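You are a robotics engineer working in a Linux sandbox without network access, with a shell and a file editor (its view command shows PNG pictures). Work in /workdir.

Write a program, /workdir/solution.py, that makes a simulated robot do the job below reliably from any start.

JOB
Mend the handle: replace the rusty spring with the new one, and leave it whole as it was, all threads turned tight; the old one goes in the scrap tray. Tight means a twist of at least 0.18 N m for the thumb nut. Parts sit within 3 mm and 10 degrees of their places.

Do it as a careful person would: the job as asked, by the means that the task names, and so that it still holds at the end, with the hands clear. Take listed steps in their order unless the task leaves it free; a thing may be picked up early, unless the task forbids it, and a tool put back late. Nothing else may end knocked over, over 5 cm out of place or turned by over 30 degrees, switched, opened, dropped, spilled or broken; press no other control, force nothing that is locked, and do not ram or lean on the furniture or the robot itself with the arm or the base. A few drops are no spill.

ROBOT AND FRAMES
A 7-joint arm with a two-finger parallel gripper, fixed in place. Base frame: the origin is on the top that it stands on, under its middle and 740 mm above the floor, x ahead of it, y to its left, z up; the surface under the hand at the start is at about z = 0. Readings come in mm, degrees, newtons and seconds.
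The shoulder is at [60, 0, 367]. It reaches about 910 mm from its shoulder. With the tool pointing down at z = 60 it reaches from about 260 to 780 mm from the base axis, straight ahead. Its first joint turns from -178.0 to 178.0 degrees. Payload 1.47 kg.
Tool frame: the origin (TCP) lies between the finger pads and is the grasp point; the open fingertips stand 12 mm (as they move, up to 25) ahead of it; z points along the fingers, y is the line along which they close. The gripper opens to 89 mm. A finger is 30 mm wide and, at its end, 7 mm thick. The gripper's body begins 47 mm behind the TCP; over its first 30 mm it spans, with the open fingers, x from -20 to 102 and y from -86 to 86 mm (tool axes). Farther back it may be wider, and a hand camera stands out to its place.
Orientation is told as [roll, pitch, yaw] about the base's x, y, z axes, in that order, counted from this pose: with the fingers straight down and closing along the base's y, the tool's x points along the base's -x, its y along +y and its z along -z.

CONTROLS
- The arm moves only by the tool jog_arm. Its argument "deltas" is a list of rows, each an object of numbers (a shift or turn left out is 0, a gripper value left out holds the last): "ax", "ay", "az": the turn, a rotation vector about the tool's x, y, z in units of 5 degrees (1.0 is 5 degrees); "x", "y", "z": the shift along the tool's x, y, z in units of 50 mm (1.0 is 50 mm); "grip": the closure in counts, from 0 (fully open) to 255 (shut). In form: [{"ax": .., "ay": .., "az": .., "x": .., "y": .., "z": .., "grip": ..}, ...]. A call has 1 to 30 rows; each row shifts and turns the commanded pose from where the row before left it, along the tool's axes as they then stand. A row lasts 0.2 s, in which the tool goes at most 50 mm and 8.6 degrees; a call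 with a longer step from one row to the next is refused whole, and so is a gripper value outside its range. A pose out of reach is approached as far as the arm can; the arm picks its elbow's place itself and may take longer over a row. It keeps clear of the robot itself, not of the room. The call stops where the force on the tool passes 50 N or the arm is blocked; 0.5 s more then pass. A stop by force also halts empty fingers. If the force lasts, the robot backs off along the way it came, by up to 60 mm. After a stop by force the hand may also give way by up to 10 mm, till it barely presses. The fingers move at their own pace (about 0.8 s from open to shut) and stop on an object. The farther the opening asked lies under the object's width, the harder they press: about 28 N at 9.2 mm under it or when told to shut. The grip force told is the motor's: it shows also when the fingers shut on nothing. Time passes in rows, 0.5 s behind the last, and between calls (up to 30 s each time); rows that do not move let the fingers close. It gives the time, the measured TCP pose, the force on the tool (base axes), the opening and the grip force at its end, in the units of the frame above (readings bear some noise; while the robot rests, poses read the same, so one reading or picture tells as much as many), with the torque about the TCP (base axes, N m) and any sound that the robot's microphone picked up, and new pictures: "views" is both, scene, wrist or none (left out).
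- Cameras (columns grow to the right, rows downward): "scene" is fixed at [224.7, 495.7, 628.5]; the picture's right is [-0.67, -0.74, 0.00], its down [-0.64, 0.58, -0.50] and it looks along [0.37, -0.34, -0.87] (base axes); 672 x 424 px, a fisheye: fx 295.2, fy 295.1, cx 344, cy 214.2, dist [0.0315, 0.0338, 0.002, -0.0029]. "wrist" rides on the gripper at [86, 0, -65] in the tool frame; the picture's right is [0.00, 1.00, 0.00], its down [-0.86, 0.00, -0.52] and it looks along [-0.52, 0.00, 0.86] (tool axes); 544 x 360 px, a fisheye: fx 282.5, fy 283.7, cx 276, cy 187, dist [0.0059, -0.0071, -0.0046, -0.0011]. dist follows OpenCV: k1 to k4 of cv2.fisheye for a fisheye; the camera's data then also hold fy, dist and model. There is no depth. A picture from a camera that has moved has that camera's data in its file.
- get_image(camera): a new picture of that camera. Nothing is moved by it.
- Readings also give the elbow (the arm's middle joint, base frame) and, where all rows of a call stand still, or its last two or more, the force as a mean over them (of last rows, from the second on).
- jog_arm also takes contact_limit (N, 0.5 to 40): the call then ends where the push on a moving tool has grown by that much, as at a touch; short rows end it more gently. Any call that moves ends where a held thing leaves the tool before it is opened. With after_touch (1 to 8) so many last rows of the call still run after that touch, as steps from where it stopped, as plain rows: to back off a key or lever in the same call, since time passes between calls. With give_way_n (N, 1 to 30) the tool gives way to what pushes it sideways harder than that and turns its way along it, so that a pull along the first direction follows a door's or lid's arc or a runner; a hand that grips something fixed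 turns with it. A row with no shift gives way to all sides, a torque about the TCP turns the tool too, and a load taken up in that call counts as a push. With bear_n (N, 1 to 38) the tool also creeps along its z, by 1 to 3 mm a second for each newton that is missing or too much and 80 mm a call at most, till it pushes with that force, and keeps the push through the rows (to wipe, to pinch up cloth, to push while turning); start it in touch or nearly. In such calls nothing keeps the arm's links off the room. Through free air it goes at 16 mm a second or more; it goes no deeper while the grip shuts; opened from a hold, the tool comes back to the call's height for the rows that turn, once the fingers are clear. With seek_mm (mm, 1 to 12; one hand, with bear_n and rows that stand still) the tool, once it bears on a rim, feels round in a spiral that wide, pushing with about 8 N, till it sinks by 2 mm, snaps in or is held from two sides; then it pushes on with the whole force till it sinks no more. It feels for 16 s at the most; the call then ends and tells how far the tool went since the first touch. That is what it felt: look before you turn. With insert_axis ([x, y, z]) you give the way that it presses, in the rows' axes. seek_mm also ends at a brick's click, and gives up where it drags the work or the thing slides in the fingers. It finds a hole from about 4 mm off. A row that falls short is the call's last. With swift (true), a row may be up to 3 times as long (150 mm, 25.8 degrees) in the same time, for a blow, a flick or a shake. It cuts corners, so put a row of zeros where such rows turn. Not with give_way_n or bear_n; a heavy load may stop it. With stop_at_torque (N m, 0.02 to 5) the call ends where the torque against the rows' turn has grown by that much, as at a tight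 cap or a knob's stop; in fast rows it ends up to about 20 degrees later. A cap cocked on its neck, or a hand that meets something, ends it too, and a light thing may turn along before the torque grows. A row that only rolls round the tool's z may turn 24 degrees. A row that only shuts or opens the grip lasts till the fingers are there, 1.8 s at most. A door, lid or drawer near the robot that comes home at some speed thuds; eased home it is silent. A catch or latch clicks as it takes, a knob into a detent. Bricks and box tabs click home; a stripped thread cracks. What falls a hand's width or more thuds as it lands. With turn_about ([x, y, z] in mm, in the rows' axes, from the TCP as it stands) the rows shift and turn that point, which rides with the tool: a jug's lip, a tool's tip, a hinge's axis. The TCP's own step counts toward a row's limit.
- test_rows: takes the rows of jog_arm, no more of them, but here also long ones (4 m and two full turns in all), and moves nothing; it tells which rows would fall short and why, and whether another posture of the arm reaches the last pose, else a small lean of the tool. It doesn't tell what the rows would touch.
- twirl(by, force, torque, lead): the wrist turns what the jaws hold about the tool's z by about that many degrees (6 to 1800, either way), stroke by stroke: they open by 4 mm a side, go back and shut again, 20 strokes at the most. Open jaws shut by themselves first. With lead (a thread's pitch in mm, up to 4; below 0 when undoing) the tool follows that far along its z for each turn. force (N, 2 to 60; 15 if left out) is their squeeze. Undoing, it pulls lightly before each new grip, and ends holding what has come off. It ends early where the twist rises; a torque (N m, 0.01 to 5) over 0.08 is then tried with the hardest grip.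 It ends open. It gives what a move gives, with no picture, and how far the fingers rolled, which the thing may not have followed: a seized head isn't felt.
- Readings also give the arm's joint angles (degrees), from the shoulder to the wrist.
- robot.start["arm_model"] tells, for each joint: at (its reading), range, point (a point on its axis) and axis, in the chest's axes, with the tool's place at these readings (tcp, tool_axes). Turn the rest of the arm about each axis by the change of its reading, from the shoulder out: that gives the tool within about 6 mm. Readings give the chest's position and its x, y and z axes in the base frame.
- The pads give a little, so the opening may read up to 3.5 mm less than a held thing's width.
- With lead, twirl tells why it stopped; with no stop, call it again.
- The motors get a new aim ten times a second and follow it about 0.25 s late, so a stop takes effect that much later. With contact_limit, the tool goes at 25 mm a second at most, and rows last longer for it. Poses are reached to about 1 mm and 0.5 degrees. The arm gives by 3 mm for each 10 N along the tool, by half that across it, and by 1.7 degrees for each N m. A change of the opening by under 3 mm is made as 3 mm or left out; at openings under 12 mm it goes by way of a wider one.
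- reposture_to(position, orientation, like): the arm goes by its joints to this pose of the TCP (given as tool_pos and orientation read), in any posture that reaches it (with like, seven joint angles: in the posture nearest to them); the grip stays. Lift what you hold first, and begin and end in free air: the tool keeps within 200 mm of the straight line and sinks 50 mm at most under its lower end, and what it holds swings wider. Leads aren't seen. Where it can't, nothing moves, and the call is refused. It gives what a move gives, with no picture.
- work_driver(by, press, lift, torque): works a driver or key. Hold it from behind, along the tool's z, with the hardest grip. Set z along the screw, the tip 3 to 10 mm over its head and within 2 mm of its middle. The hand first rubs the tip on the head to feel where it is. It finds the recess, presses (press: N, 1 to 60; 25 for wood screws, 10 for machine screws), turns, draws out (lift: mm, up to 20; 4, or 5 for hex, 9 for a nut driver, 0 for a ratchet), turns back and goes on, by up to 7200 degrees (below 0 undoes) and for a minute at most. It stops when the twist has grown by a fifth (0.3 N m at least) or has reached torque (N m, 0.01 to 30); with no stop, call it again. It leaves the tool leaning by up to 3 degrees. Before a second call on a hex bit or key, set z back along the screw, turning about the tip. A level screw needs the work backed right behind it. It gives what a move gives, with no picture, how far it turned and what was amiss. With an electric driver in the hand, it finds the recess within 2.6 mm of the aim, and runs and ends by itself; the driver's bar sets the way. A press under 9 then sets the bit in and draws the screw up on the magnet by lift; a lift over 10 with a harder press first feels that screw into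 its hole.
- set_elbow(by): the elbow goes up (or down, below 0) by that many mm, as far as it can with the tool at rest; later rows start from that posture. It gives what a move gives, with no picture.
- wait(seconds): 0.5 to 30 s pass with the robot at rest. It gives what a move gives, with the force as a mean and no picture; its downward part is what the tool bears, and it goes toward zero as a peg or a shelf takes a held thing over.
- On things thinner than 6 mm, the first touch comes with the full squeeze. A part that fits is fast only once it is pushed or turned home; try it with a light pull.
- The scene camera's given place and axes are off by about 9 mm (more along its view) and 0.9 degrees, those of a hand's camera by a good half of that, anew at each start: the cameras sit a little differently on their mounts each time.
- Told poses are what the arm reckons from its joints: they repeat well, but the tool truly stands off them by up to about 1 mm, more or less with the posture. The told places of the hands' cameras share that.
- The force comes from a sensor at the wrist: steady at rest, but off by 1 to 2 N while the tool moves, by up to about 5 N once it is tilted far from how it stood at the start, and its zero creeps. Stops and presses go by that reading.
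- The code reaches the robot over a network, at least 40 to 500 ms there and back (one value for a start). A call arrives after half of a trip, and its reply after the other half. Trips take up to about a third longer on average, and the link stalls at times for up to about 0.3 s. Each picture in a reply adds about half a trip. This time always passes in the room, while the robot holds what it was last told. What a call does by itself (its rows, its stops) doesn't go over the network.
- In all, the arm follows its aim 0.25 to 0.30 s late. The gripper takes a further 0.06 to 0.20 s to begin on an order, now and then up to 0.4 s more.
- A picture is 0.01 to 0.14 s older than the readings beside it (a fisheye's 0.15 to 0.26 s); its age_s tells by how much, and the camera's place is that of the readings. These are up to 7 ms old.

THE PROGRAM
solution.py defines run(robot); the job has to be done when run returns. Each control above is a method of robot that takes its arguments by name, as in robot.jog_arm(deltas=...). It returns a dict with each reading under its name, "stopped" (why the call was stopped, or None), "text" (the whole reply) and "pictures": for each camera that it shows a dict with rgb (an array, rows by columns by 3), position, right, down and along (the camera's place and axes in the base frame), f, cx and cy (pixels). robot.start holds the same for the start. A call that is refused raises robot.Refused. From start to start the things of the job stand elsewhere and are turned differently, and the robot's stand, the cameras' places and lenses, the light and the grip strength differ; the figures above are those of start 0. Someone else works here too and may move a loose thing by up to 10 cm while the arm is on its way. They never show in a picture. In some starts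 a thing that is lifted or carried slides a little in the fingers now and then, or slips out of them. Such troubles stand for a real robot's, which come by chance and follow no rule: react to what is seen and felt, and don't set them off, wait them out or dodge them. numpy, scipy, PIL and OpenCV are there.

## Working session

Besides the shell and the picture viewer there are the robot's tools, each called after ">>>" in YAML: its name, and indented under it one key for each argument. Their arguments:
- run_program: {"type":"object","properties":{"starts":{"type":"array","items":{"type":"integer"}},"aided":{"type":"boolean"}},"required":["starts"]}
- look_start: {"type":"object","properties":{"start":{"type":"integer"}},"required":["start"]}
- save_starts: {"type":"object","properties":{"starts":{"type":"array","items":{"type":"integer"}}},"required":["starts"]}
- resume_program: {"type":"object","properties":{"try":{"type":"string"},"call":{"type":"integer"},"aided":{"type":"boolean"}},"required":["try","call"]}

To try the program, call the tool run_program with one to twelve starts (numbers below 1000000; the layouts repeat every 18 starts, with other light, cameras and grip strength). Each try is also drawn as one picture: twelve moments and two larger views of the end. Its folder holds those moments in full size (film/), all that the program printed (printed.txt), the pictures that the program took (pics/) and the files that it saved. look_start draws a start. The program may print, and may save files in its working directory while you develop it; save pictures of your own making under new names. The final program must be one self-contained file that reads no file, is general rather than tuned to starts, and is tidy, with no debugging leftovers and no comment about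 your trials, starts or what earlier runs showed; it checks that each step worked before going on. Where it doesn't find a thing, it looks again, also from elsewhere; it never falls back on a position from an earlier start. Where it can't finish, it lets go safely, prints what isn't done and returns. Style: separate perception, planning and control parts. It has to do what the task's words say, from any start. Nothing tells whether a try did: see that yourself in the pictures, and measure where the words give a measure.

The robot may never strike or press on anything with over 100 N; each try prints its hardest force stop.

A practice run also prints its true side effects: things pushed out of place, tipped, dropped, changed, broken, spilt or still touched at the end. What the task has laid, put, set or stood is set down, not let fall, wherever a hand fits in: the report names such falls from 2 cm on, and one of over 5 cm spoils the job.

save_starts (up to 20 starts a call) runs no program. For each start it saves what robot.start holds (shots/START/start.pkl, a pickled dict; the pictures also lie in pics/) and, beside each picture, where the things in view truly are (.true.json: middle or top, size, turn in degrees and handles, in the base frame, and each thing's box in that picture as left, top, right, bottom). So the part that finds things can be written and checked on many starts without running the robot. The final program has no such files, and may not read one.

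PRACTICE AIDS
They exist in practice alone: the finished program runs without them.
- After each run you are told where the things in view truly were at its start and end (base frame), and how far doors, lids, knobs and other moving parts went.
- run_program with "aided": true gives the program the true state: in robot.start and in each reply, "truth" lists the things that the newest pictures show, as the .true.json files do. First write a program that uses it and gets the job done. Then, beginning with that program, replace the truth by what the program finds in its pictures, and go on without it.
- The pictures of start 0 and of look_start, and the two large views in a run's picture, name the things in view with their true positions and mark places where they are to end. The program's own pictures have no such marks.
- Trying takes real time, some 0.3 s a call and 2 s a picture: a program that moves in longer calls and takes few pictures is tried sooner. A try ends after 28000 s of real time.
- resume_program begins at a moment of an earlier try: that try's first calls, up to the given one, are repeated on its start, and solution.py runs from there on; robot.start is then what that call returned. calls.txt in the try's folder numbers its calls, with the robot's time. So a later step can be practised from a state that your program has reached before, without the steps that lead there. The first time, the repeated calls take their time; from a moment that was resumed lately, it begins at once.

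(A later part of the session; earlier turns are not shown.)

View /tmp/a.png

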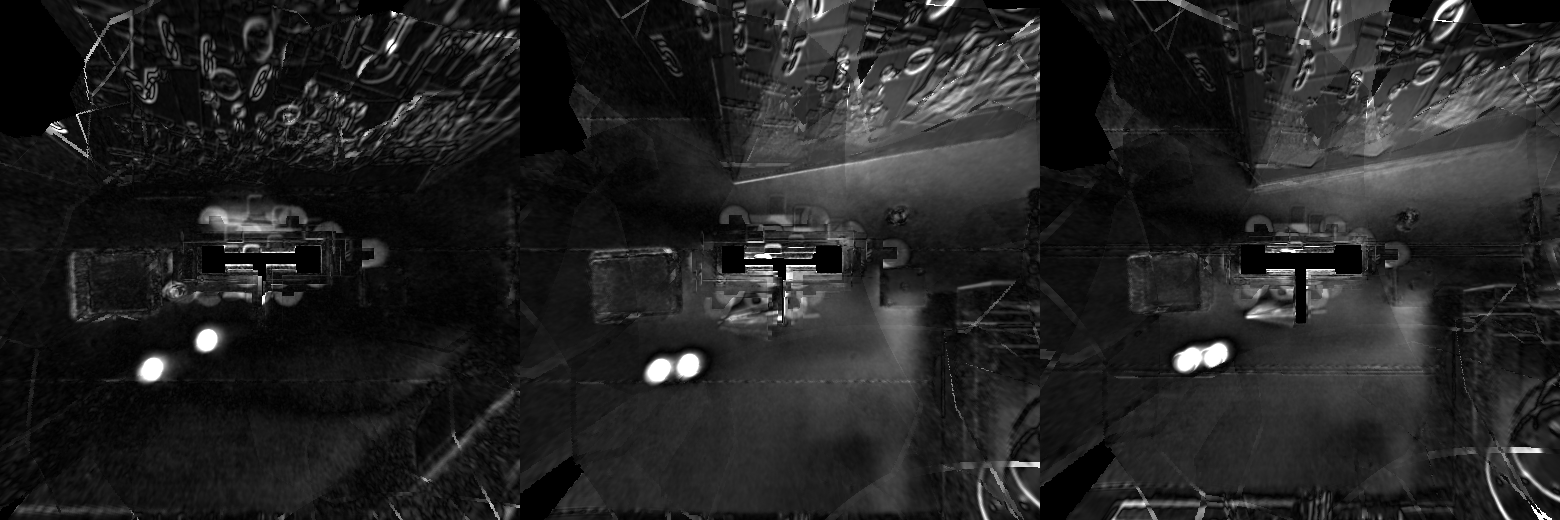

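```bash
cd /workdir && wc -l src/*.py && ls dev && cat src/a_model.py
```

```text
  211 src/a_model.py
  483 src/b_perception.py
  466 src/c_planning.py
  174 src/d_control.py
  584 src/e_job.py
 1918 total
aid.py
base.py
build.py
calib.py
cam.py
collect.py
collect2.py
dragtest.py
drop.py
droptest.py
dv.py
e1.py
e2.py
e3.py
e4.py
e5.py
e6.py
e7.py
e8.py
e9.py
ed.py
ev.py
lint.py
log007.pkl
meas.py
mk.sh
mont.py
press.py
probe.py
rec.py
slips.py
sol.py
solution_v5.py
t1.py
t10.py
t11.py
t12.py
t13.py
t14.py
t15.py
t16.py
t17.py
t18.py
t19.py
t2.py
t20.py
t21.py
t22.py
t23.py
t24.py
t25.py
t26.py
t27.py
t28.py
t29.py
t3.py
t30.py
t31.py
t32.py
t33.py
t34.py
t35.py
t36.py
t37.py
t38.py
t39.py
t4.py
t40.py
t41.py
t5.py
t6.py
t7.py
t8.py
t9.py
tr.py
"""Mend the handle: put the new spring in place of the rusty one and build the handle up again.

Sections: geometry, perception (wrist camera only), planning, control, and the job itself.
Lengths are in mm, angles in degrees. The hand frame is the tool frame turned so that its z points
up when the fingers point down. The handle frame stands on the table under the spindle, with x
along the bridge plate and y toward the tab of the latch tongue.
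"""
import contextlib
import itertools
from collections import namedtuple

import cv2
import numpy as np
from scipy import ndimage
from scipy.optimize import least_squares
from scipy.spatial.transform import Rotation

# ======================================================================================== geometry

UP = np.array([0.0, 0.0, 1.0])
TOOL_FROM_HAND = np.diag([-1.0, 1.0, -1.0])
SHOULDER = np.array([60.0, 0.0, 367.0])
FLANGE = np.array([0.0, 0.0, 247.0])
CAMERA_IN_HAND = np.array([-86.0, 0.0, 65.0])


def wrap(angle):
    return (angle + 180.0) % 360.0 - 180.0


def unit(v):
    return v / (np.linalg.norm(v, axis=-1, keepdims=True) + 1e-9)


def compass(angle):
    """Level unit vector(s) at this angle from the x axis."""
    a = np.radians(angle)
    return np.stack([np.cos(a), np.sin(a), np.zeros_like(a)], -1)


def bearing(v):
    return np.degrees(np.arctan2(v[..., 1], v[..., 0]))


def apart(a, b):
    """Distance as seen from above."""
    return np.linalg.norm((np.asarray(a) - np.asarray(b))[..., :2], axis=-1)


def turned(yaw, pitch=0.0, roll=0.0):
    return Rotation.from_euler('xyz', [roll, pitch, yaw], degrees=True).as_matrix()


class Frame:
    """A rigid pose. Calling it takes points from this frame into its parent."""

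    def __init__(self, pos=(0.0, 0.0, 0.0), rot=None):
        self.pos = np.array(pos, float)
        self.rot = np.eye(3) if rot is None else np.array(rot, float)

    def __call__(self, points):
        return np.asarray(points, float) @ self.rot.T + self.pos

    def __matmul__(self, other):
        return Frame(self(other.pos), self.rot @ other.rot)

    def local(self, points):
        return (np.asarray(points, float) - self.pos) @ self.rot

    def inverse(self):
        return Frame(-self.pos @ self.rot, self.rot.T)

    def shifted(self, by):
        return Frame(self.pos + by, self.rot)

    def at_height(self, z):
        return Frame([self.pos[0], self.pos[1], z], self.rot)

    def levelled(self):
        return Frame(self.pos, turned(self.yaw))

    @property
    def angles(self):
        """Yaw, pitch and roll."""
        return Rotation.from_matrix(self.rot).as_euler('xyz', degrees=True)[::-1]

    @property
    def yaw(self):
        return float(bearing(self.rot[:, 0]))

    @property
    def tilt(self):
        return float(np.degrees(np.arccos(np.clip(self.rot[2, 2], -1, 1))))


def hand_frame(reply):
    roll, pitch, yaw = reply['orientation']
    return Frame(reply['tool_pos'], turned(yaw, pitch, roll))


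def finger_length(gap):
    """How far the fingertips stand below the TCP at this opening."""
    return float(np.interp(gap, [0, 19, 30, 37, 44, 54, 70, 89], [24.2, 25.3, 25, 24.5, 23.8, 22.2, 18.6, 12.3]))


def disc(radius, x=0.0, y=0.0):
    return lambda p: np.hypot(p[..., 0] - x, p[..., 1] - y) - radius


def slab(length, width, corner, y=0.0):
    def distance(p):
        q = np.abs(p[..., :2] - [0.0, y]) - [length / 2 - corner, width / 2 - corner]
        return np.linalg.norm(np.maximum(q, 0), axis=-1) + np.minimum(q.max(-1), 0) - corner
    return distance


Grip = namedtuple('Grip', 'width x y turn', defaults=(0, 0, 0))


class Part:
    """A prism whose frame lies in the middle of its height, perhaps with a round hub below it.

    solids and holes are signed distances that make up its outline. The first of its grips is the
    usual one, with which it fits into the handle; in it the fingertips reach `depth` below its
    middle. `turns` are the yaws that leave it looking the same (None for a round part). `wall` is
    how much of its side shows in its own colour.
    """

    def __init__(self, name, colour, height, grips, solids, holes=(), turns=None, wall=None, depth=None, hub=0.0):
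        self.name, self.colour, self.height, self.hub = name, colour, height, hub
        self.grips, self.width, self.depth = grips, grips[0].width, depth or height / 2
        self.solids, self.holes, self.turns = solids, holes, turns
        self.round, self.wall = turns is None, wall or height
        self.rim, self.normals = self._trace()
        self.outer = np.abs(self.hull(self.rim)) < 0.1
        self.radius = float(np.linalg.norm(self.rim, axis=1).max())
        self.stand = height / 2 + hub
        edge = self.rim[self.outer][::3]
        self.corners = np.vstack([edge + height / 2 * UP, edge - height / 2 * UP, hub * unit(edge) - self.stand * UP])

    def rest(self, rot):
        """The height of its middle above a level support when it is turned like this."""
        return float(-(self.corners @ rot[2]).min())

    def hull(self, p):
        return np.min([s(p) for s in self.solids], 0)

    def distance(self, p):
        return np.max([self.hull(p)] + [-h(p) for h in self.holes], 0)

    def _trace(self):
        """About 90 points on the outline, with their outward normals."""
        axis = np.arange(-70, 70, 0.2)
        grid = np.stack([*np.meshgrid(axis, axis), np.zeros((len(axis),) * 2)], -1)
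        inside = (self.distance(grid) < 0).astype(np.uint8)
        cells = np.vstack(cv2.findContours(inside, cv2.RETR_LIST, cv2.CHAIN_APPROX_NONE)[-2])[:, 0]
        p = grid[cells[:, 1], cells[:, 0]][::len(cells) // 90]
        n = unit(np.stack([self.distance(p + d) - self.distance(p - d) for d in 0.05 * np.eye(3)], -1))
        return p - n * self.distance(p)[:, None], n


NUT = Part('thumb nut', 'brass', 9, [Grip(26)], [disc(13)], [disc(3.1)], wall=8.5, depth=8, hub=6)
BRIDGE = Part('bridge plate', 'grey', 4, [Grip(26, x) for x in (0, -22, 22, -44, 44)], [slab(102, 26, 5)],
              [disc(6.3), disc(3.5, 36), disc(3.5, -36)], turns=(0, 180), wall=0.5)
BRIDGE_EDGE = Part('long edge of the bridge plate', 'grey', 0.5, [Grip(4)], [slab(96, 4.4, 1)], turns=(0, 180))
TONGUE = Part('latch tongue', 'brass', 4,
              [Grip(56, 0, 10), *(Grip(36, 0, 0, turn) for turn in (90, 70, 110)), Grip(16, 0, 35, 90)],
              [disc(18), slab(16, 38, 3, 19)], [slab(9, 9, 0.3)], turns=(0,), wall=3)
NEW_SPRING = Part('new spring', 'grey', 16, [Grip(24)], [disc(11.7)], [disc(8.4)], wall=13, depth=5)
OLD_SPRING = Part('rusty spring', 'rust', 16, [Grip(24)], [disc(11.7)], [disc(8.4)], wall=13, depth=5)
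TRAY = Part('scrap tray', 'red', 24, [Grip(90)], [slab(110, 90, 8)], turns=(0, 180))
TRAY_FLOOR = 4.0

# Where the parts sit, in the handle frame.
SPRING_SEAT = Frame([0, 0, 77])
TONGUE_SEAT = Frame([0, 0, 87])
BRIDGE_SEAT = Frame([0, 0, 92])
NUT_SEATS = (Frame([36, 0, 104.5]), Frame([-36, 0, 104.5]))
THREAD_PITCH, THREAD_LENGTH = 1.0, 6.2


def handle_between(nut, other_nut):
    return Frame((nut + other_nut) / 2, turned(bearing(nut - other_nut))).at_height(0)


Box = namedtuple('Box', 'frame half')


def box(frame, x0, x1, y0, y1, z0, z1):
    low, high = np.array([x0, y0, z0], float), np.array([x1, y1, z1], float)
    return Box(frame @ Frame((low + high) / 2), (high - low) / 2)


def fixture_boxes(handle):
    """The fixed body of the handle, the jig that holds it and the peg board beside it."""
    return [box(handle, *limits) for limits in (
        (-104, 104, -41, 41, 0, 8), (-101, -85, -38, -22, 8, 15), (85, 101, 22, 38, 8, 15),
        (-90, -52, -22, 22, 8, 55), (52, 90, -22, 22, 8, 55), (-75, 75, -22, 22, 55, 61),
        (-88, -64, -12, 12, 55, 73), (64, 88, -12, 12, 55, 73), (-8, 8, -94, 8, 19, 35),
        (-15, 15, -15, 15, 61, 69), (-5, 5, -5, 5, 69, 99), (-41.5, -30.5, -5.5, 5.5, 61, 106),
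        (30.5, 41.5, -5.5, 5.5, 61, 106), (150, 210, -70, -10, 0, 8), (172, 188, -48, -32, 8, 22))]


def part_box(part, pose):
    low, high = part.rim.min(0), part.rim.max(0)
    if pose.tilt > 15:
        r = np.hypot(part.radius, part.height / 2)
        return box(Frame(pose.pos), -r, r, -r, r, -r, r)
    return box(pose.levelled(), low[0], high[0], low[1], high[1], -part.stand, part.height / 2)
```

```bash
cd /workdir && cat src/b_perception.py
```

```text
# ====================================================================================== perception

WOOD_TINT = (0.16, 0.22)


def read_pixels(image, pixels):
    """Bilinear samples of an image at pixel positions of any shape; zero outside."""
    flat = np.asarray(pixels, np.float32).reshape(-1, 2)
    padded = np.zeros((-(-len(flat) // 1024), 1024, 2), np.float32)
    padded.reshape(-1, 2)[:len(flat)] = flat
    out = cv2.remap(image, padded, None, cv2.INTER_LINEAR)
    return out.reshape(-1, *image.shape[2:])[:len(flat)].reshape(pixels.shape[:-1] + image.shape[2:])


def level_grid(frame, xs, ys, z):
    x, y = np.meshgrid(xs, ys)
    return frame(np.stack([x, y, np.full(x.shape, float(z))], -1))


class View:
    """A wrist picture: its fisheye model, and what each pixel shows, judged against the table's wood."""

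    def __init__(self, reply, mount):
        picture = reply['pictures']['wrist']
        u, _, vt = np.linalg.svd(np.array([picture['right'], picture['down'], picture['along']], float).T)
        self.hand = hand_frame(reply)
        self.told = Frame(self.hand(CAMERA_IN_HAND), u @ vt)
        self.focal = np.array([picture['f'], picture['fy']])
        self.middle = np.array([picture['cx'], picture['cy']])
        self.dist = np.array(picture['dist'])
        self.mount(mount)
        self.valid = self._clear_of_fingers(picture['rgb'].shape[:2], reply['finger_gap'])
        self._classify(picture['rgb'])

    def mount(self, error):
        """Apply the camera's mounting error: a shift and a rotation vector in its own axes."""
        self.camera = self.told @ Frame(error[:3], Rotation.from_rotvec(np.radians(error[3:])).as_matrix())

    def _bend(self, t):
        k, t2 = self.dist.astype(t.dtype), t * t
        return t * (1 + t2 * (k[0] + t2 * (k[1] + t2 * (k[2] + t2 * k[3]))))

    def project(self, points):
        q = self.camera.local(points).astype(np.float32)
        r = np.hypot(q[..., 0], q[..., 1]) + 1e-6
        scale = self._bend(np.minimum(np.arctan2(r, q[..., 2]), 1.5)) / r
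        return self.middle + self.focal * (q[..., :2] * scale[..., None])

    def on_level(self, pixels, z):
        q = (pixels - self.middle) / self.focal
        bent = np.linalg.norm(q, axis=-1, keepdims=True) + 1e-9
        t = bent.copy()
        for _ in range(5):
            t += bent - self._bend(t)
        rays = np.concatenate([q * np.sin(t) / bent, np.cos(t)], -1) @ self.camera.rot.T
        return self.camera.pos - rays * ((self.camera.pos[2] - z) / rays[:, 2])[:, None]

    def _clear_of_fingers(self, shape, gap):
        mask = np.zeros(shape, np.uint8)
        cv2.circle(mask, (shape[1] // 2, shape[0] // 2), 290, 1, -1)
        mask[:2] = mask[-2:] = mask[:, :2] = mask[:, -2:] = 0
        tip = -finger_length(gap) - 2
        for side in (-1, 1):
            for section in (((0, tip), (13, tip), (0, 15), (18, 15)), ((0, 8), (30, 8), (0, 45), (60, 45))):
                corners = [(x, side * (gap / 2 + y), z) for x in (-15, 15) for y, z in section]
                outline = cv2.convexHull(np.round(self.project(self.hand(corners))).astype(np.int32))
                cv2.fillConvexPoly(mask, outline, 0)
        return mask.astype(np.float32)

    def _classify(self, rgb):
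        log = np.log(cv2.GaussianBlur(rgb.astype(np.float32), (0, 0), 0.7) + 6)
        colour = np.dstack([log[..., 0] - log[..., 1], log[..., 1] - log[..., 2], log.mean(2)])
        samples = colour[::3, ::3][self.valid[::3, ::3] > 0]
        wood = np.array([*WOOD_TINT, np.median(samples[:, 2])], np.float32)
        for _ in range(6):
            alike = samples[np.linalg.norm(samples[:, :2] - wood[:2], axis=1) < 0.1]
            if len(alike) > 200:
                wood = np.median(alike, 0)
        warm, yellow, light = np.moveaxis(colour - wood, -1, 0)
        self.light = np.ascontiguousarray(light)
        self.colour = np.dstack([warm, yellow, 0.4 * light])
        golden = np.exp(light) * (2 - np.exp(warm + WOOD_TINT[0]) - np.exp(-yellow - WOOD_TINT[1]))
        self.kinds = {name: np.clip(value, 0, 1) for name, value in dict(
            brass=np.maximum((yellow - np.abs(warm) - 0.1) / 0.2, (golden - 0.17) / 0.12),
            grey=(-warm - yellow - 0.07) / 0.17,
            red=(warm - np.maximum(yellow, 0) - 0.1) / 0.15).items()}
        self.kinds['wood'] = np.clip(1 - sum(self.kinds.values()), 0, 1) * np.clip((light + 1.1) / 0.3, 0, 1)
        self.kinds['rust'] = np.clip(np.minimum(warm - np.maximum(yellow, 0) - 0.08, yellow + 0.1) / 0.1, 0, 1)
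        self.kinds['paper'] = self.kinds['grey'] * np.clip((light + 0.1) / 0.2, 0, 1)

    def sees(self, points, blockers=()):
        """1 where a point lies in the picture and behind none of the boxes, else 0."""
        seen = read_pixels(self.valid, self.project(points)) > 0.99
        for b in blockers:
            start = b.frame.local(self.camera.pos)
            along = 1 / (b.frame.local(points) - start + 1e-6)
            t0, t1 = (-b.half - start) * along, (b.half - start) * along
            seen &= np.minimum(t0, t1).max(-1) > np.minimum(np.maximum(t0, t1).min(-1), 0.995)
        return seen.astype(np.float32)

    def kind(self, name, points):
        return read_pixels(self.kinds[name], self.project(points))


def match_table_grain(views, centre, reach):
    """Rows of (view, other view, pixel, other pixel, height) where two views show the same spot of the table."""
    axis, half = np.arange(-330.0, 330.0), 18
    grid = level_grid(Frame([centre[0], centre[1], 0]), axis, axis, 0)
    grains, usable = [], []
    for view in views:
        pixels = view.project(grid)
        light = read_pixels(view.light, pixels)
        grains.append(cv2.GaussianBlur(light, (0, 0), 1.2) - cv2.GaussianBlur(light, (0, 0), 6))
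        wood = cv2.GaussianBlur(read_pixels(view.kinds['wood'] * view.valid, pixels), (0, 0), 4) > 0.55
        wood &= apart(grid, view.camera.pos) < 1.25 * view.camera.pos[2]
        usable.append(cv2.erode(wood.astype(np.uint8), np.ones((2 * half + 7,) * 2), borderValue=0))
    matches = []
    for i, grain in enumerate(grains):
        spots = cv2.goodFeaturesToTrack(grain, 70, 0.01, half, mask=usable[i], blockSize=13)
        for x, y in [] if spots is None else spots.reshape(-1, 2).astype(int):
            wide = half + reach
            if min(x, y) < wide or max(x, y) >= len(axis) - wide:
                continue
            patch = grain[y - half:y + half + 1, x - half:x + half + 1]
            for j, other in enumerate(grains):
                if j != i and usable[j][y, x]:
                    shift = patch_shift(patch, other[y - wide:y + wide + 1, x - wide:x + wide + 1])
                    if shift is not None:
                        matches.append([i, j, *views[i].project(grid[y, x]),
                                        *views[j].project(grid[y, x] + [*shift, 0]), 0.0])
    return np.array(matches).reshape(-1, 7)


def patch_shift(patch, window):
    """Sub-pixel offset of a patch from the middle of a window, or None without a clear match."""
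    fit = cv2.matchTemplate(window, patch, cv2.TM_CCOEFF_NORMED)
    _, best, _, (x, y) = cv2.minMaxLoc(fit)
    if best < 0.6 or min(x, y) == 0 or max(x, y) == len(fit) - 1:
        return None
    n = fit[y - 1:y + 2, x - 1:x + 2]
    slope = np.array([n[1, 2] - n[1, 0], n[2, 1] - n[0, 1]]) / 2
    mixed = (n[2, 2] + n[0, 0] - n[0, 2] - n[2, 0]) / 4
    curve = np.array([[n[1, 2] + n[1, 0] - 2 * best, mixed], [mixed, n[2, 1] + n[0, 1] - 2 * best]])
    if np.linalg.eigvalsh(curve)[1] > -0.01:
        return None
    return np.array([x, y]) - len(fit) // 2 - np.linalg.solve(curve, slope)


def match_nuts(views, handle):
    """Rows like those of match_table_grain for the middles of the two nuts."""
    matches = []
    for nut in (handle @ seat for seat in NUT_SEATS):
        fits = [(i, fit_pose(NUT, [view], nut, (1.5, 1.5, 0, 0, 0, 0))) for i, view in enumerate(views)
                if view.sees(nut(NUT.rim[NUT.outer])).mean() > 0.75]
        pixels = [(i, views[i].project(fit.pose.pos)) for i, fit in fits if fit.score > 0.55]
        matches += [[i, j, *a, *b, nut.pos[2]] for (i, a), (j, b) in itertools.permutations(pixels, 2)]
    return np.array(matches).reshape(-1, 7)


def adjust_mount(views, matches, error, tolerance):
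    """The mounting error that makes the views agree on the matches, and which matches then agree."""
    expected = np.array([8.0, 8.0, 8.0, 1.0, 1.0, 1.0])

    def misfit(trial):
        ends = np.zeros((2, len(matches), 3))
        for i, view in enumerate(views):
            view.mount(trial)
            for k in (0, 1):
                rows = matches[:, k] == i
                ends[k, rows] = view.on_level(matches[rows, 2 + 2 * k:4 + 2 * k], matches[rows, 6])
        return np.r_[(ends[0] - ends[1])[:, :2].ravel(), trial / expected]

    error = least_squares(misfit, error, loss='cauchy', f_scale=tolerance, x_scale=expected).x
    return error, matches[np.linalg.norm(misfit(error)[:-6].reshape(-1, 2), axis=1) < 1.5]


def calibrate_mount(views, centre):
    """The mounting error by the table's grain, from coarse to fine, and the matches that bear it out."""
    error = np.zeros(6)
    for view in views:
        view.mount(error)
    for reach, tolerances in ((26, (4, 1)), (5, (0.7,)), (3, (0.7,))):
        matches = match_table_grain(views, centre, reach)
        for tolerance in tolerances:
            error, agreeing = adjust_mount(views, matches, error, tolerance)
    return error, agreeing


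def peaks(score, spacing, count, floor):
    """Indices of the highest local maxima of a map."""
    cells = np.argwhere((score == ndimage.maximum_filter(score, spacing)) & (score > floor))
    return [tuple(c) for c in sorted(cells, key=lambda c: -score[tuple(c)])[:count]]


def shape_response(part, share, seen, cell, yaw=0.0):
    """For each cell of a top view: share of the part's colour inside its outline less that around it."""
    n = int((part.radius + 8) / cell)
    axis = np.arange(-n, n + 1) * cell
    distance = part.hull(level_grid(Frame(rot=turned(-yaw)), axis, axis, 0))
    means = []
    for zone in (distance < -0.5, (distance > 2) & (distance < 7)):
        kernel = zone.astype(np.float32) / zone.sum()
        total, weight = (cv2.filter2D(m, -1, kernel, borderType=cv2.BORDER_CONSTANT) for m in (share * seen, seen))
        means.append(total / np.maximum(weight, 0.6))
    return means[0] - means[1]


def spot_handle(view):
    """A rough handle frame from the two nuts, the tab and the jig around them, or None."""
    cell, top = 2.0, NUT_SEATS[0].pos[2] + NUT.height / 2
    axis = np.arange(-450, 450, cell)
    grid = level_grid(Frame([*view.hand.pos[:2], 0]), axis, axis, top - 4)
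    response = shape_response(NUT, view.kind('brass', grid), view.sees(grid), cell)
    nuts = [(grid[c], response[c]) for c in peaks(response, 11, 25, 0.35)]
    clues = (('brass', [(x, y, 89) for x in (-3, 0, 3) for y in (27, 31, 34)]),
             ('grey', [(x, y, 58) for x in (-80, -70, 70, 80) for y in (-10, 0, 10)]),
             ('wood', [(x, y, 0) for x in range(-140, 141, 40) for y in (-120, -80)]))
    best, found = 0.0, None
    for (a, score_a), (b, score_b) in itertools.permutations(nuts, 2):
        if abs(apart(a, b) - apart(NUT_SEATS[0].pos, NUT_SEATS[1].pos)) > 8:
            continue
        handle = handle_between(a, b)
        shares = []
        for name, points in clues:
            seen = view.sees(handle(points))
            shares.append((view.kind(name, handle(points)) * seen).sum() / max(seen.sum(), 3))
        score = min(score_a, score_b) * np.prod(shares)
        if min(shares) > 0.4 and score > best:
            best, found = score, handle
    return found


def outline_evidence(part, view, positions, rotations, band, blockers):
    """How well a picture bears out the part's outline in each of many poses.

    The picture is compared `band` mm to either side of the edges that the camera would see: those
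    of the near face (edge-on, only its skyline), of the far face, and the flanks of a round part.
    Returns the summed evidence, the number of edge points in sight, and the number there would be
    with nothing in the way.
    """
    eye = np.einsum('nji,nj->ni', rotations, view.camera.pos - positions)[:, None]
    face = np.sign(eye[..., 2:]) * UP
    facing = np.sum(part.normals * (eye - part.rim), -1) > 0
    deep, along = part.height > 6, np.cross(UP, part.normals)
    face_on = np.clip((np.abs(unit(eye)[..., 2]) - 0.35) / 0.25, 0, 1) if deep else 1.0
    wall = part.height + (part.wall - part.height) * np.asarray(face_on)[..., None]
    near, far = part.rim + face * part.height / 2, part.rim + face * (part.height / 2 - wall)
    skyline = ~facing & (part.outer | (not deep))
    groups = [(near, along, part.normals + 0.2 * face, np.maximum(skyline, face_on * deep), skyline),
              (far, along, part.normals - 0.2 * face, facing & (part.outer | (not deep)), facing)]
    if part.round:
        flank = unit(np.cross(UP, eye)) * np.tile([1, -1], 6)[:, None]
        levels = np.repeat(np.linspace(-0.4, 0.4, 6), 2)[:, None] * part.height * UP
        shown = np.broadcast_to((np.abs(unit(eye)[..., 2]) < 0.85) * (2 - face_on), (len(positions), 12))
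        groups.append((flank * part.radius + levels, UP, flank, shown, shown > 0))
    points, along, outward, used, against_ground = (
        np.concatenate([np.broadcast_to(g[i], g[0].shape[:3 if i < 3 else 2]) for g in groups], 1) for i in range(5))
    across = unit(np.cross(along, points - eye))
    across *= band * np.sign(np.sum(across * outward, -1, keepdims=True))
    to_base = rotations.transpose(0, 2, 1)
    inside, outside = (view.project(p @ to_base + positions[:, None]) for p in (points - across, points + across))
    step = read_pixels(view.colour, inside) - read_pixels(view.colour, outside)
    contrast = np.linalg.norm(step, axis=-1)
    own = read_pixels(view.kinds[part.colour], inside)
    evidence = contrast / (contrast + 0.15) * (0.4 + 0.6 * own)
    evidence += 0.3 * against_ground * (own - read_pixels(view.kinds[part.colour], outside))
    if part.round:
        bore = np.flatnonzero(~part.outer)
        evidence[:, bore] = 1.3 * own[:, bore] * step[:, bore, 2] / (np.abs(step[:, bore, 2]) + 0.15)
    weight = used * view.sees(points[0] @ to_base[0] + positions[0], blockers)
    return (evidence * weight).sum(1), weight.sum(1), used.sum(1)


def coil_evidence(part, view, positions, rotations, blockers):
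    """The same for the coils of a spring seen from its side: it is grey, and striped across its axis."""
    eye = unit(np.einsum('nji,nj->ni', rotations, view.camera.pos - positions))[:, None]
    wire = unit(np.cross(UP, eye))
    axis = np.cross(eye, wire)
    across, along = (a.reshape(-1, 1) for a in np.meshgrid(np.linspace(-7, 7, 5), np.linspace(-6, 6, 9)))
    points, to_base = across * wire + along * axis, rotations.transpose(0, 2, 1)

    def read(image, step):
        return read_pixels(image, view.project((points + step) @ to_base + positions[:, None]))

    def ridges(step):
        bend = np.abs(2 * read(view.light, 0) - read(view.light, step) - read(view.light, -step))
        return bend / (bend + 0.3)

    evidence = 2.2 * np.mean((ridges(2.5 * axis) - ridges(2.5 * wire)) * read(view.kinds[part.colour], 0), 1)
    side_on = 2 * len(along) * np.clip((0.85 - np.abs(eye[:, 0, 2])) / 0.25, 0, 1)
    weight = side_on * view.sees(points[0] @ to_base[0] + positions[0], blockers).mean()
    return weight * evidence, weight, side_on


Sighting = namedtuple('Sighting', 'pose score')


def fit_pose(part, views, guess, spread, blockers=(), rounds=10):
    """Refine a pose by the cross-entropy method.

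    spread is the doubt about the guess: along x, y, z and about x, y, z; zero holds a value fixed.
    """
    random, spread = np.random.default_rng(0), np.array(spread, float)

    def judge(steps, band):
        moves = steps * spread
        rotations = Rotation.from_rotvec(np.radians(moves[:, 3:])).as_matrix() @ guess.rot
        positions = guess.pos + moves[:, :3]
        clues = [outline_evidence(part, view, positions, rotations, band, blockers) for view in views]
        if part is NEW_SPRING and guess.tilt > 45:
            clues += [coil_evidence(part, view, positions, rotations, blockers) for view in views]
        evidence, seen, possible = np.sum(clues, 0)
        return evidence / np.maximum(seen, 0.4 * possible), positions, rotations

    mean, scatter = np.zeros(6), np.eye(6)
    finest = min(np.linalg.norm(v.camera.pos - guess.pos) / v.focal[0] for v in views) * 1.3
    widest = 1.5 if part is NEW_SPRING else 3
    for _ in range(rounds):
        steps = np.vstack([mean, random.multivariate_normal(mean, scatter, 110)])
        band = np.clip(0.6 * np.max(np.sqrt(np.diag(scatter)[:3]) * spread[:3]), finest, widest)
        score = judge(steps, band)[0] - 0.004 * np.sum(steps ** 2 * (spread > 0), 1)
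        best = steps[np.argsort(-score)[:14]]
        scatter = 0.3 * scatter + 0.7 * np.cov(best.T)
        mean = best.mean(0)
    score, positions, rotations = judge(mean[None], max(finest, 0.9))
    return Sighting(Frame(positions[0], rotations[0]), float(score[0]))


def top_view(views, grid, share, blockers=()):
    """share(view) at each point of a grid, averaged over the views that see it, and where any does."""
    total = weight = 0.0
    for view in views:
        seen = view.sees(grid, blockers)
        total, weight = total + seen * share(view), weight + seen
    return total / np.maximum(weight, 1), np.minimum(weight, 1)


def colour_map(part, views, grid, blockers):
    """A top view of where the part's colour shows; the new spring is told by the glint of its wire, too."""
    def share(view):
        colour = view.kind(part.colour, grid)
        if part is not NEW_SPRING:
            return colour
        wire = cv2.morphologyEx(read_pixels(view.light, view.project(grid)), cv2.MORPH_TOPHAT, np.ones((5, 5)))
        return colour * np.clip(wire / 0.4, 0, 1)

    return top_view(views, grid, share, blockers)


def change_map(views, earlier, grid, blockers):
    """A top view of where the views differ from the earlier ones."""
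    def colour(view):
        return np.moveaxis(read_pixels(view.colour, view.project(grid)), -1, 0)

    (now, seen), (then, known) = (top_view(some, grid, colour, blockers) for some in (views, earlier))
    return np.clip(np.linalg.norm(now - then, axis=0) / 0.25, 0, 1), seen * known


def part_guesses(part, supports, cue, allowed, floor):
    """Rough sightings of the part's shape in the top views that cue(grid) gives of each support."""
    cell, guesses = (3.0 if part is TRAY else 1.5), []
    yaws = [0] if part.round else np.arange(0, 360 / len(part.turns), 15)
    for support in supports:
        xs, ys = (np.arange(-h - part.radius - 10, h + part.radius + 10, cell) for h in support.half[:2])
        grid = level_grid(support.frame, xs, ys, support.half[2] + part.stand + part.height / 2 - 1)
        shares, seen = cue(grid)
        responses = np.array([shape_response(part, shares, seen, cell, yaw) for yaw in yaws])
        best = responses.max(0) * allowed(grid)
        for c in peaks(best, 11, 6, floor):
            yaw = support.frame.yaw + yaws[responses[:, c[0], c[1]].argmax()]
            guesses.append(Sighting(Frame(grid[c] - UP * (part.height / 2 - 1), turned(yaw)), best[c]))
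    return best_first(guesses)[:6]


def best_first(sightings, spacing=0.0):
    """The sightings by their scores, without those that lie within `spacing` of a better one."""
    kept = []
    for sighting in sorted(sightings, key=lambda s: -s.score):
        if all(np.linalg.norm(sighting.pose.pos - other.pose.pos) >= spacing for other in kept):
            kept.append(sighting)
    return kept


def on_its_side(part, pose, headings):
    """Poses of a round part that has tipped over where it lay."""
    return [Frame(pose.pos + (part.radius - part.rest(pose.rot)) * UP, turned(yaw, 90)) for yaw in headings]


def fit_bridge_on_edge(views, guess, blockers):
    """Standing on its edge the bridge plate mirrors the table, and only its upper edge is clear to see."""
    starts = [(guess.levelled() @ Frame([0, y, 0])).at_height(z) for y in (-8, 0, 8) for z in (18, 25)]
    rough = best_first(fit_pose(BRIDGE_EDGE, views, pose, (6, 4, 3, 0, 0, 5), blockers, 8) for pose in starts)[0]
    edge = fit_pose(BRIDGE_EDGE, views, rough.pose, (3, 1, 1, 0, 0, 1), blockers)
    plate = edge.pose @ Frame(-BRIDGE.width / 2 * UP, turned(0, 0, 90))
    return Sighting(plate, (edge.score - 0.08) * (13 < edge.pose.pos[2] < 37))


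def fit_lying(part, views, guess, blockers):
    """A quick fit of a part that lies level near a guess, or of one that stands on its side there."""
    spread = (6, 6, 0, 0, 0, 7) if part is TRAY else (3, 3, 2.5, 0, 0, 0 if part.round else 7)
    fits = [fit_pose(part, views, guess, spread, blockers, 7)]
    if part in (NEW_SPRING, OLD_SPRING) and fits[0].score < 0.4:
        fits += [fit_pose(part, views, pose, (3, 3, 0, 0, 0, 25), blockers, 6)
                 for pose in on_its_side(part, guess, (0, 60, 120))]
    if part is BRIDGE and fits[0].score < 0.4 and guess.pos[2] < 20:
        fits.append(fit_bridge_on_edge(views, guess, blockers))
    return best_first(fits)[0]


def propped_up(part, pose):
    """Poses of a plate that has had one end or one side raised where it lay."""
    rots = [pose.rot @ turned(yaw, tilt) @ turned(-yaw) for yaw in range(0, 360, 90) for tilt in (15, 35, 55, 80)]
    return [Frame(pose.pos + (part.rest(rot) - part.stand) * UP, rot) for rot in rots]


def fit_any_pose(part, views, guess, blockers):
    """The best fit near a guess, be the part level, leaning or on its side."""
    level, spin = guess.levelled(), 0 if part.round else 7
    starts = [(guess, (3, 3, 3, 6, 6, 7)), (level, (4, 4, 4, 8, 8, spin))]
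    leans = [turned(yaw, 25) @ turned(-yaw) for yaw in range(0, 360, 90)]
    starts += [(Frame(guess.pos, lean @ level.rot), (3, 3, 3, 10, 10, spin)) for lean in leans]
    if part.round:
        starts += [(pose, (3, 3, 3, 6, 6, 15)) for pose in on_its_side(part, guess, range(0, 180, 30))]
    else:
        starts += [(pose, (5, 5, 4, 8, 8, 7)) for pose in propped_up(part, level)]
    rough = best_first(fit_pose(part, views, pose, spread, blockers, 6) for pose, spread in starts)
    fits = best_first(fit_pose(part, views, fit.pose, (1.5, 1.5, 1.5, 5, 5, 5), blockers) for fit in rough[:3])
    if part is BRIDGE and fits[0].score < 0.6 and guess.pos[2] < 30:
        fits.append(fit_bridge_on_edge(views, guess, blockers))
    return best_first(fits)[0]


def convincing(part, fit):
    """On its side the new spring mirrors the table, which leaves less of its outline to be seen."""
    faint = part is NEW_SPRING and fit.pose.tilt > 70 and fit.pose.pos[2] < 25
    return fit.score > (0.35 if faint else 0.5)


def resting_pose(part, pose, expected):
    """Tidy a fitted pose by the ways in which the part can lie, and settle which end of it is up."""
    if not part.round:
        turn = min(part.turns, key=lambda t: abs(wrap(pose.yaw + t - expected.yaw)))
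        level = np.ptp(pose(part.rim)[:, 2]) < 4 or pose.tilt < 6 and pose.pos[2] < part.stand + 2
        rot = (turned(pose.yaw) if level else pose.rot) @ turned(turn)
    else:
        axis = pose.rot[:, 2] * np.sign(pose.rot[2, 2])
        if axis[2] < 0.5 and axis @ expected.rot[:, 2] < 0:
            axis = -axis
        tilt = np.degrees(np.arccos(np.clip(axis[2], -1, 1)))
        tilt = next((stable for stable in (0, 90) if abs(tilt - stable) < 11), tilt)
        hub_up = tilt == 0 and part.hub and pose.pos[2] < part.stand - part.hub / 2
        rot = turned(bearing(axis), 180 if hub_up else tilt)
    on_table = abs(pose.pos[2] - part.rest(rot)) < 2.5
    return Frame(pose.pos, rot).at_height(part.rest(rot) if on_table else pose.pos[2])


def measure_handle(views, rough):
    """The handle frame from its two nuts, or None where the views don't bear them out."""
    nuts = [fit_pose(NUT, views, rough @ seat, (5, 5, 1.5, 0, 0, 0), rounds=14) for seat in NUT_SEATS]
    a, b = (nut.pose.pos for nut in nuts)
    if min(nut.score for nut in nuts) < 0.5 or abs(apart(a, b) - apart(*(s.pos for s in NUT_SEATS))) > 3:
        return None
    return handle_between(a, b)


TableMap = namedtuple('TableMap', 'axis room leaflet_foot')


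def map_table(views, handle):
    """In the handle frame: each spot's distance to anything but bare table, and for each x the y
    at which a standing leaflet begins."""
    cell = 4.0
    axis = np.arange(-400, 401, cell)
    grid, jig = level_grid(handle, axis, axis, 0), fixture_boxes(handle)
    wood, seen = top_view(views, grid, lambda v: v.kind('wood', grid), jig)
    paper, _ = top_view(views, grid, lambda v: v.kind('paper', grid), jig)
    room = ndimage.distance_transform_edt((cv2.medianBlur(wood, 3) > 0.6) & (seen > 0)) * cell
    printed = (wood < 0.3) & (cv2.blur(paper, (5, 5)) > 0.3) & (axis[:, None] > 50)
    sheet = ndimage.binary_opening(printed, np.ones((9, 9)))
    foot = np.where(sheet.any(0), axis[sheet.argmax(0)] - cell, 2000.0)
    return TableMap(axis, room, ndimage.minimum_filter1d(foot, 19))
```

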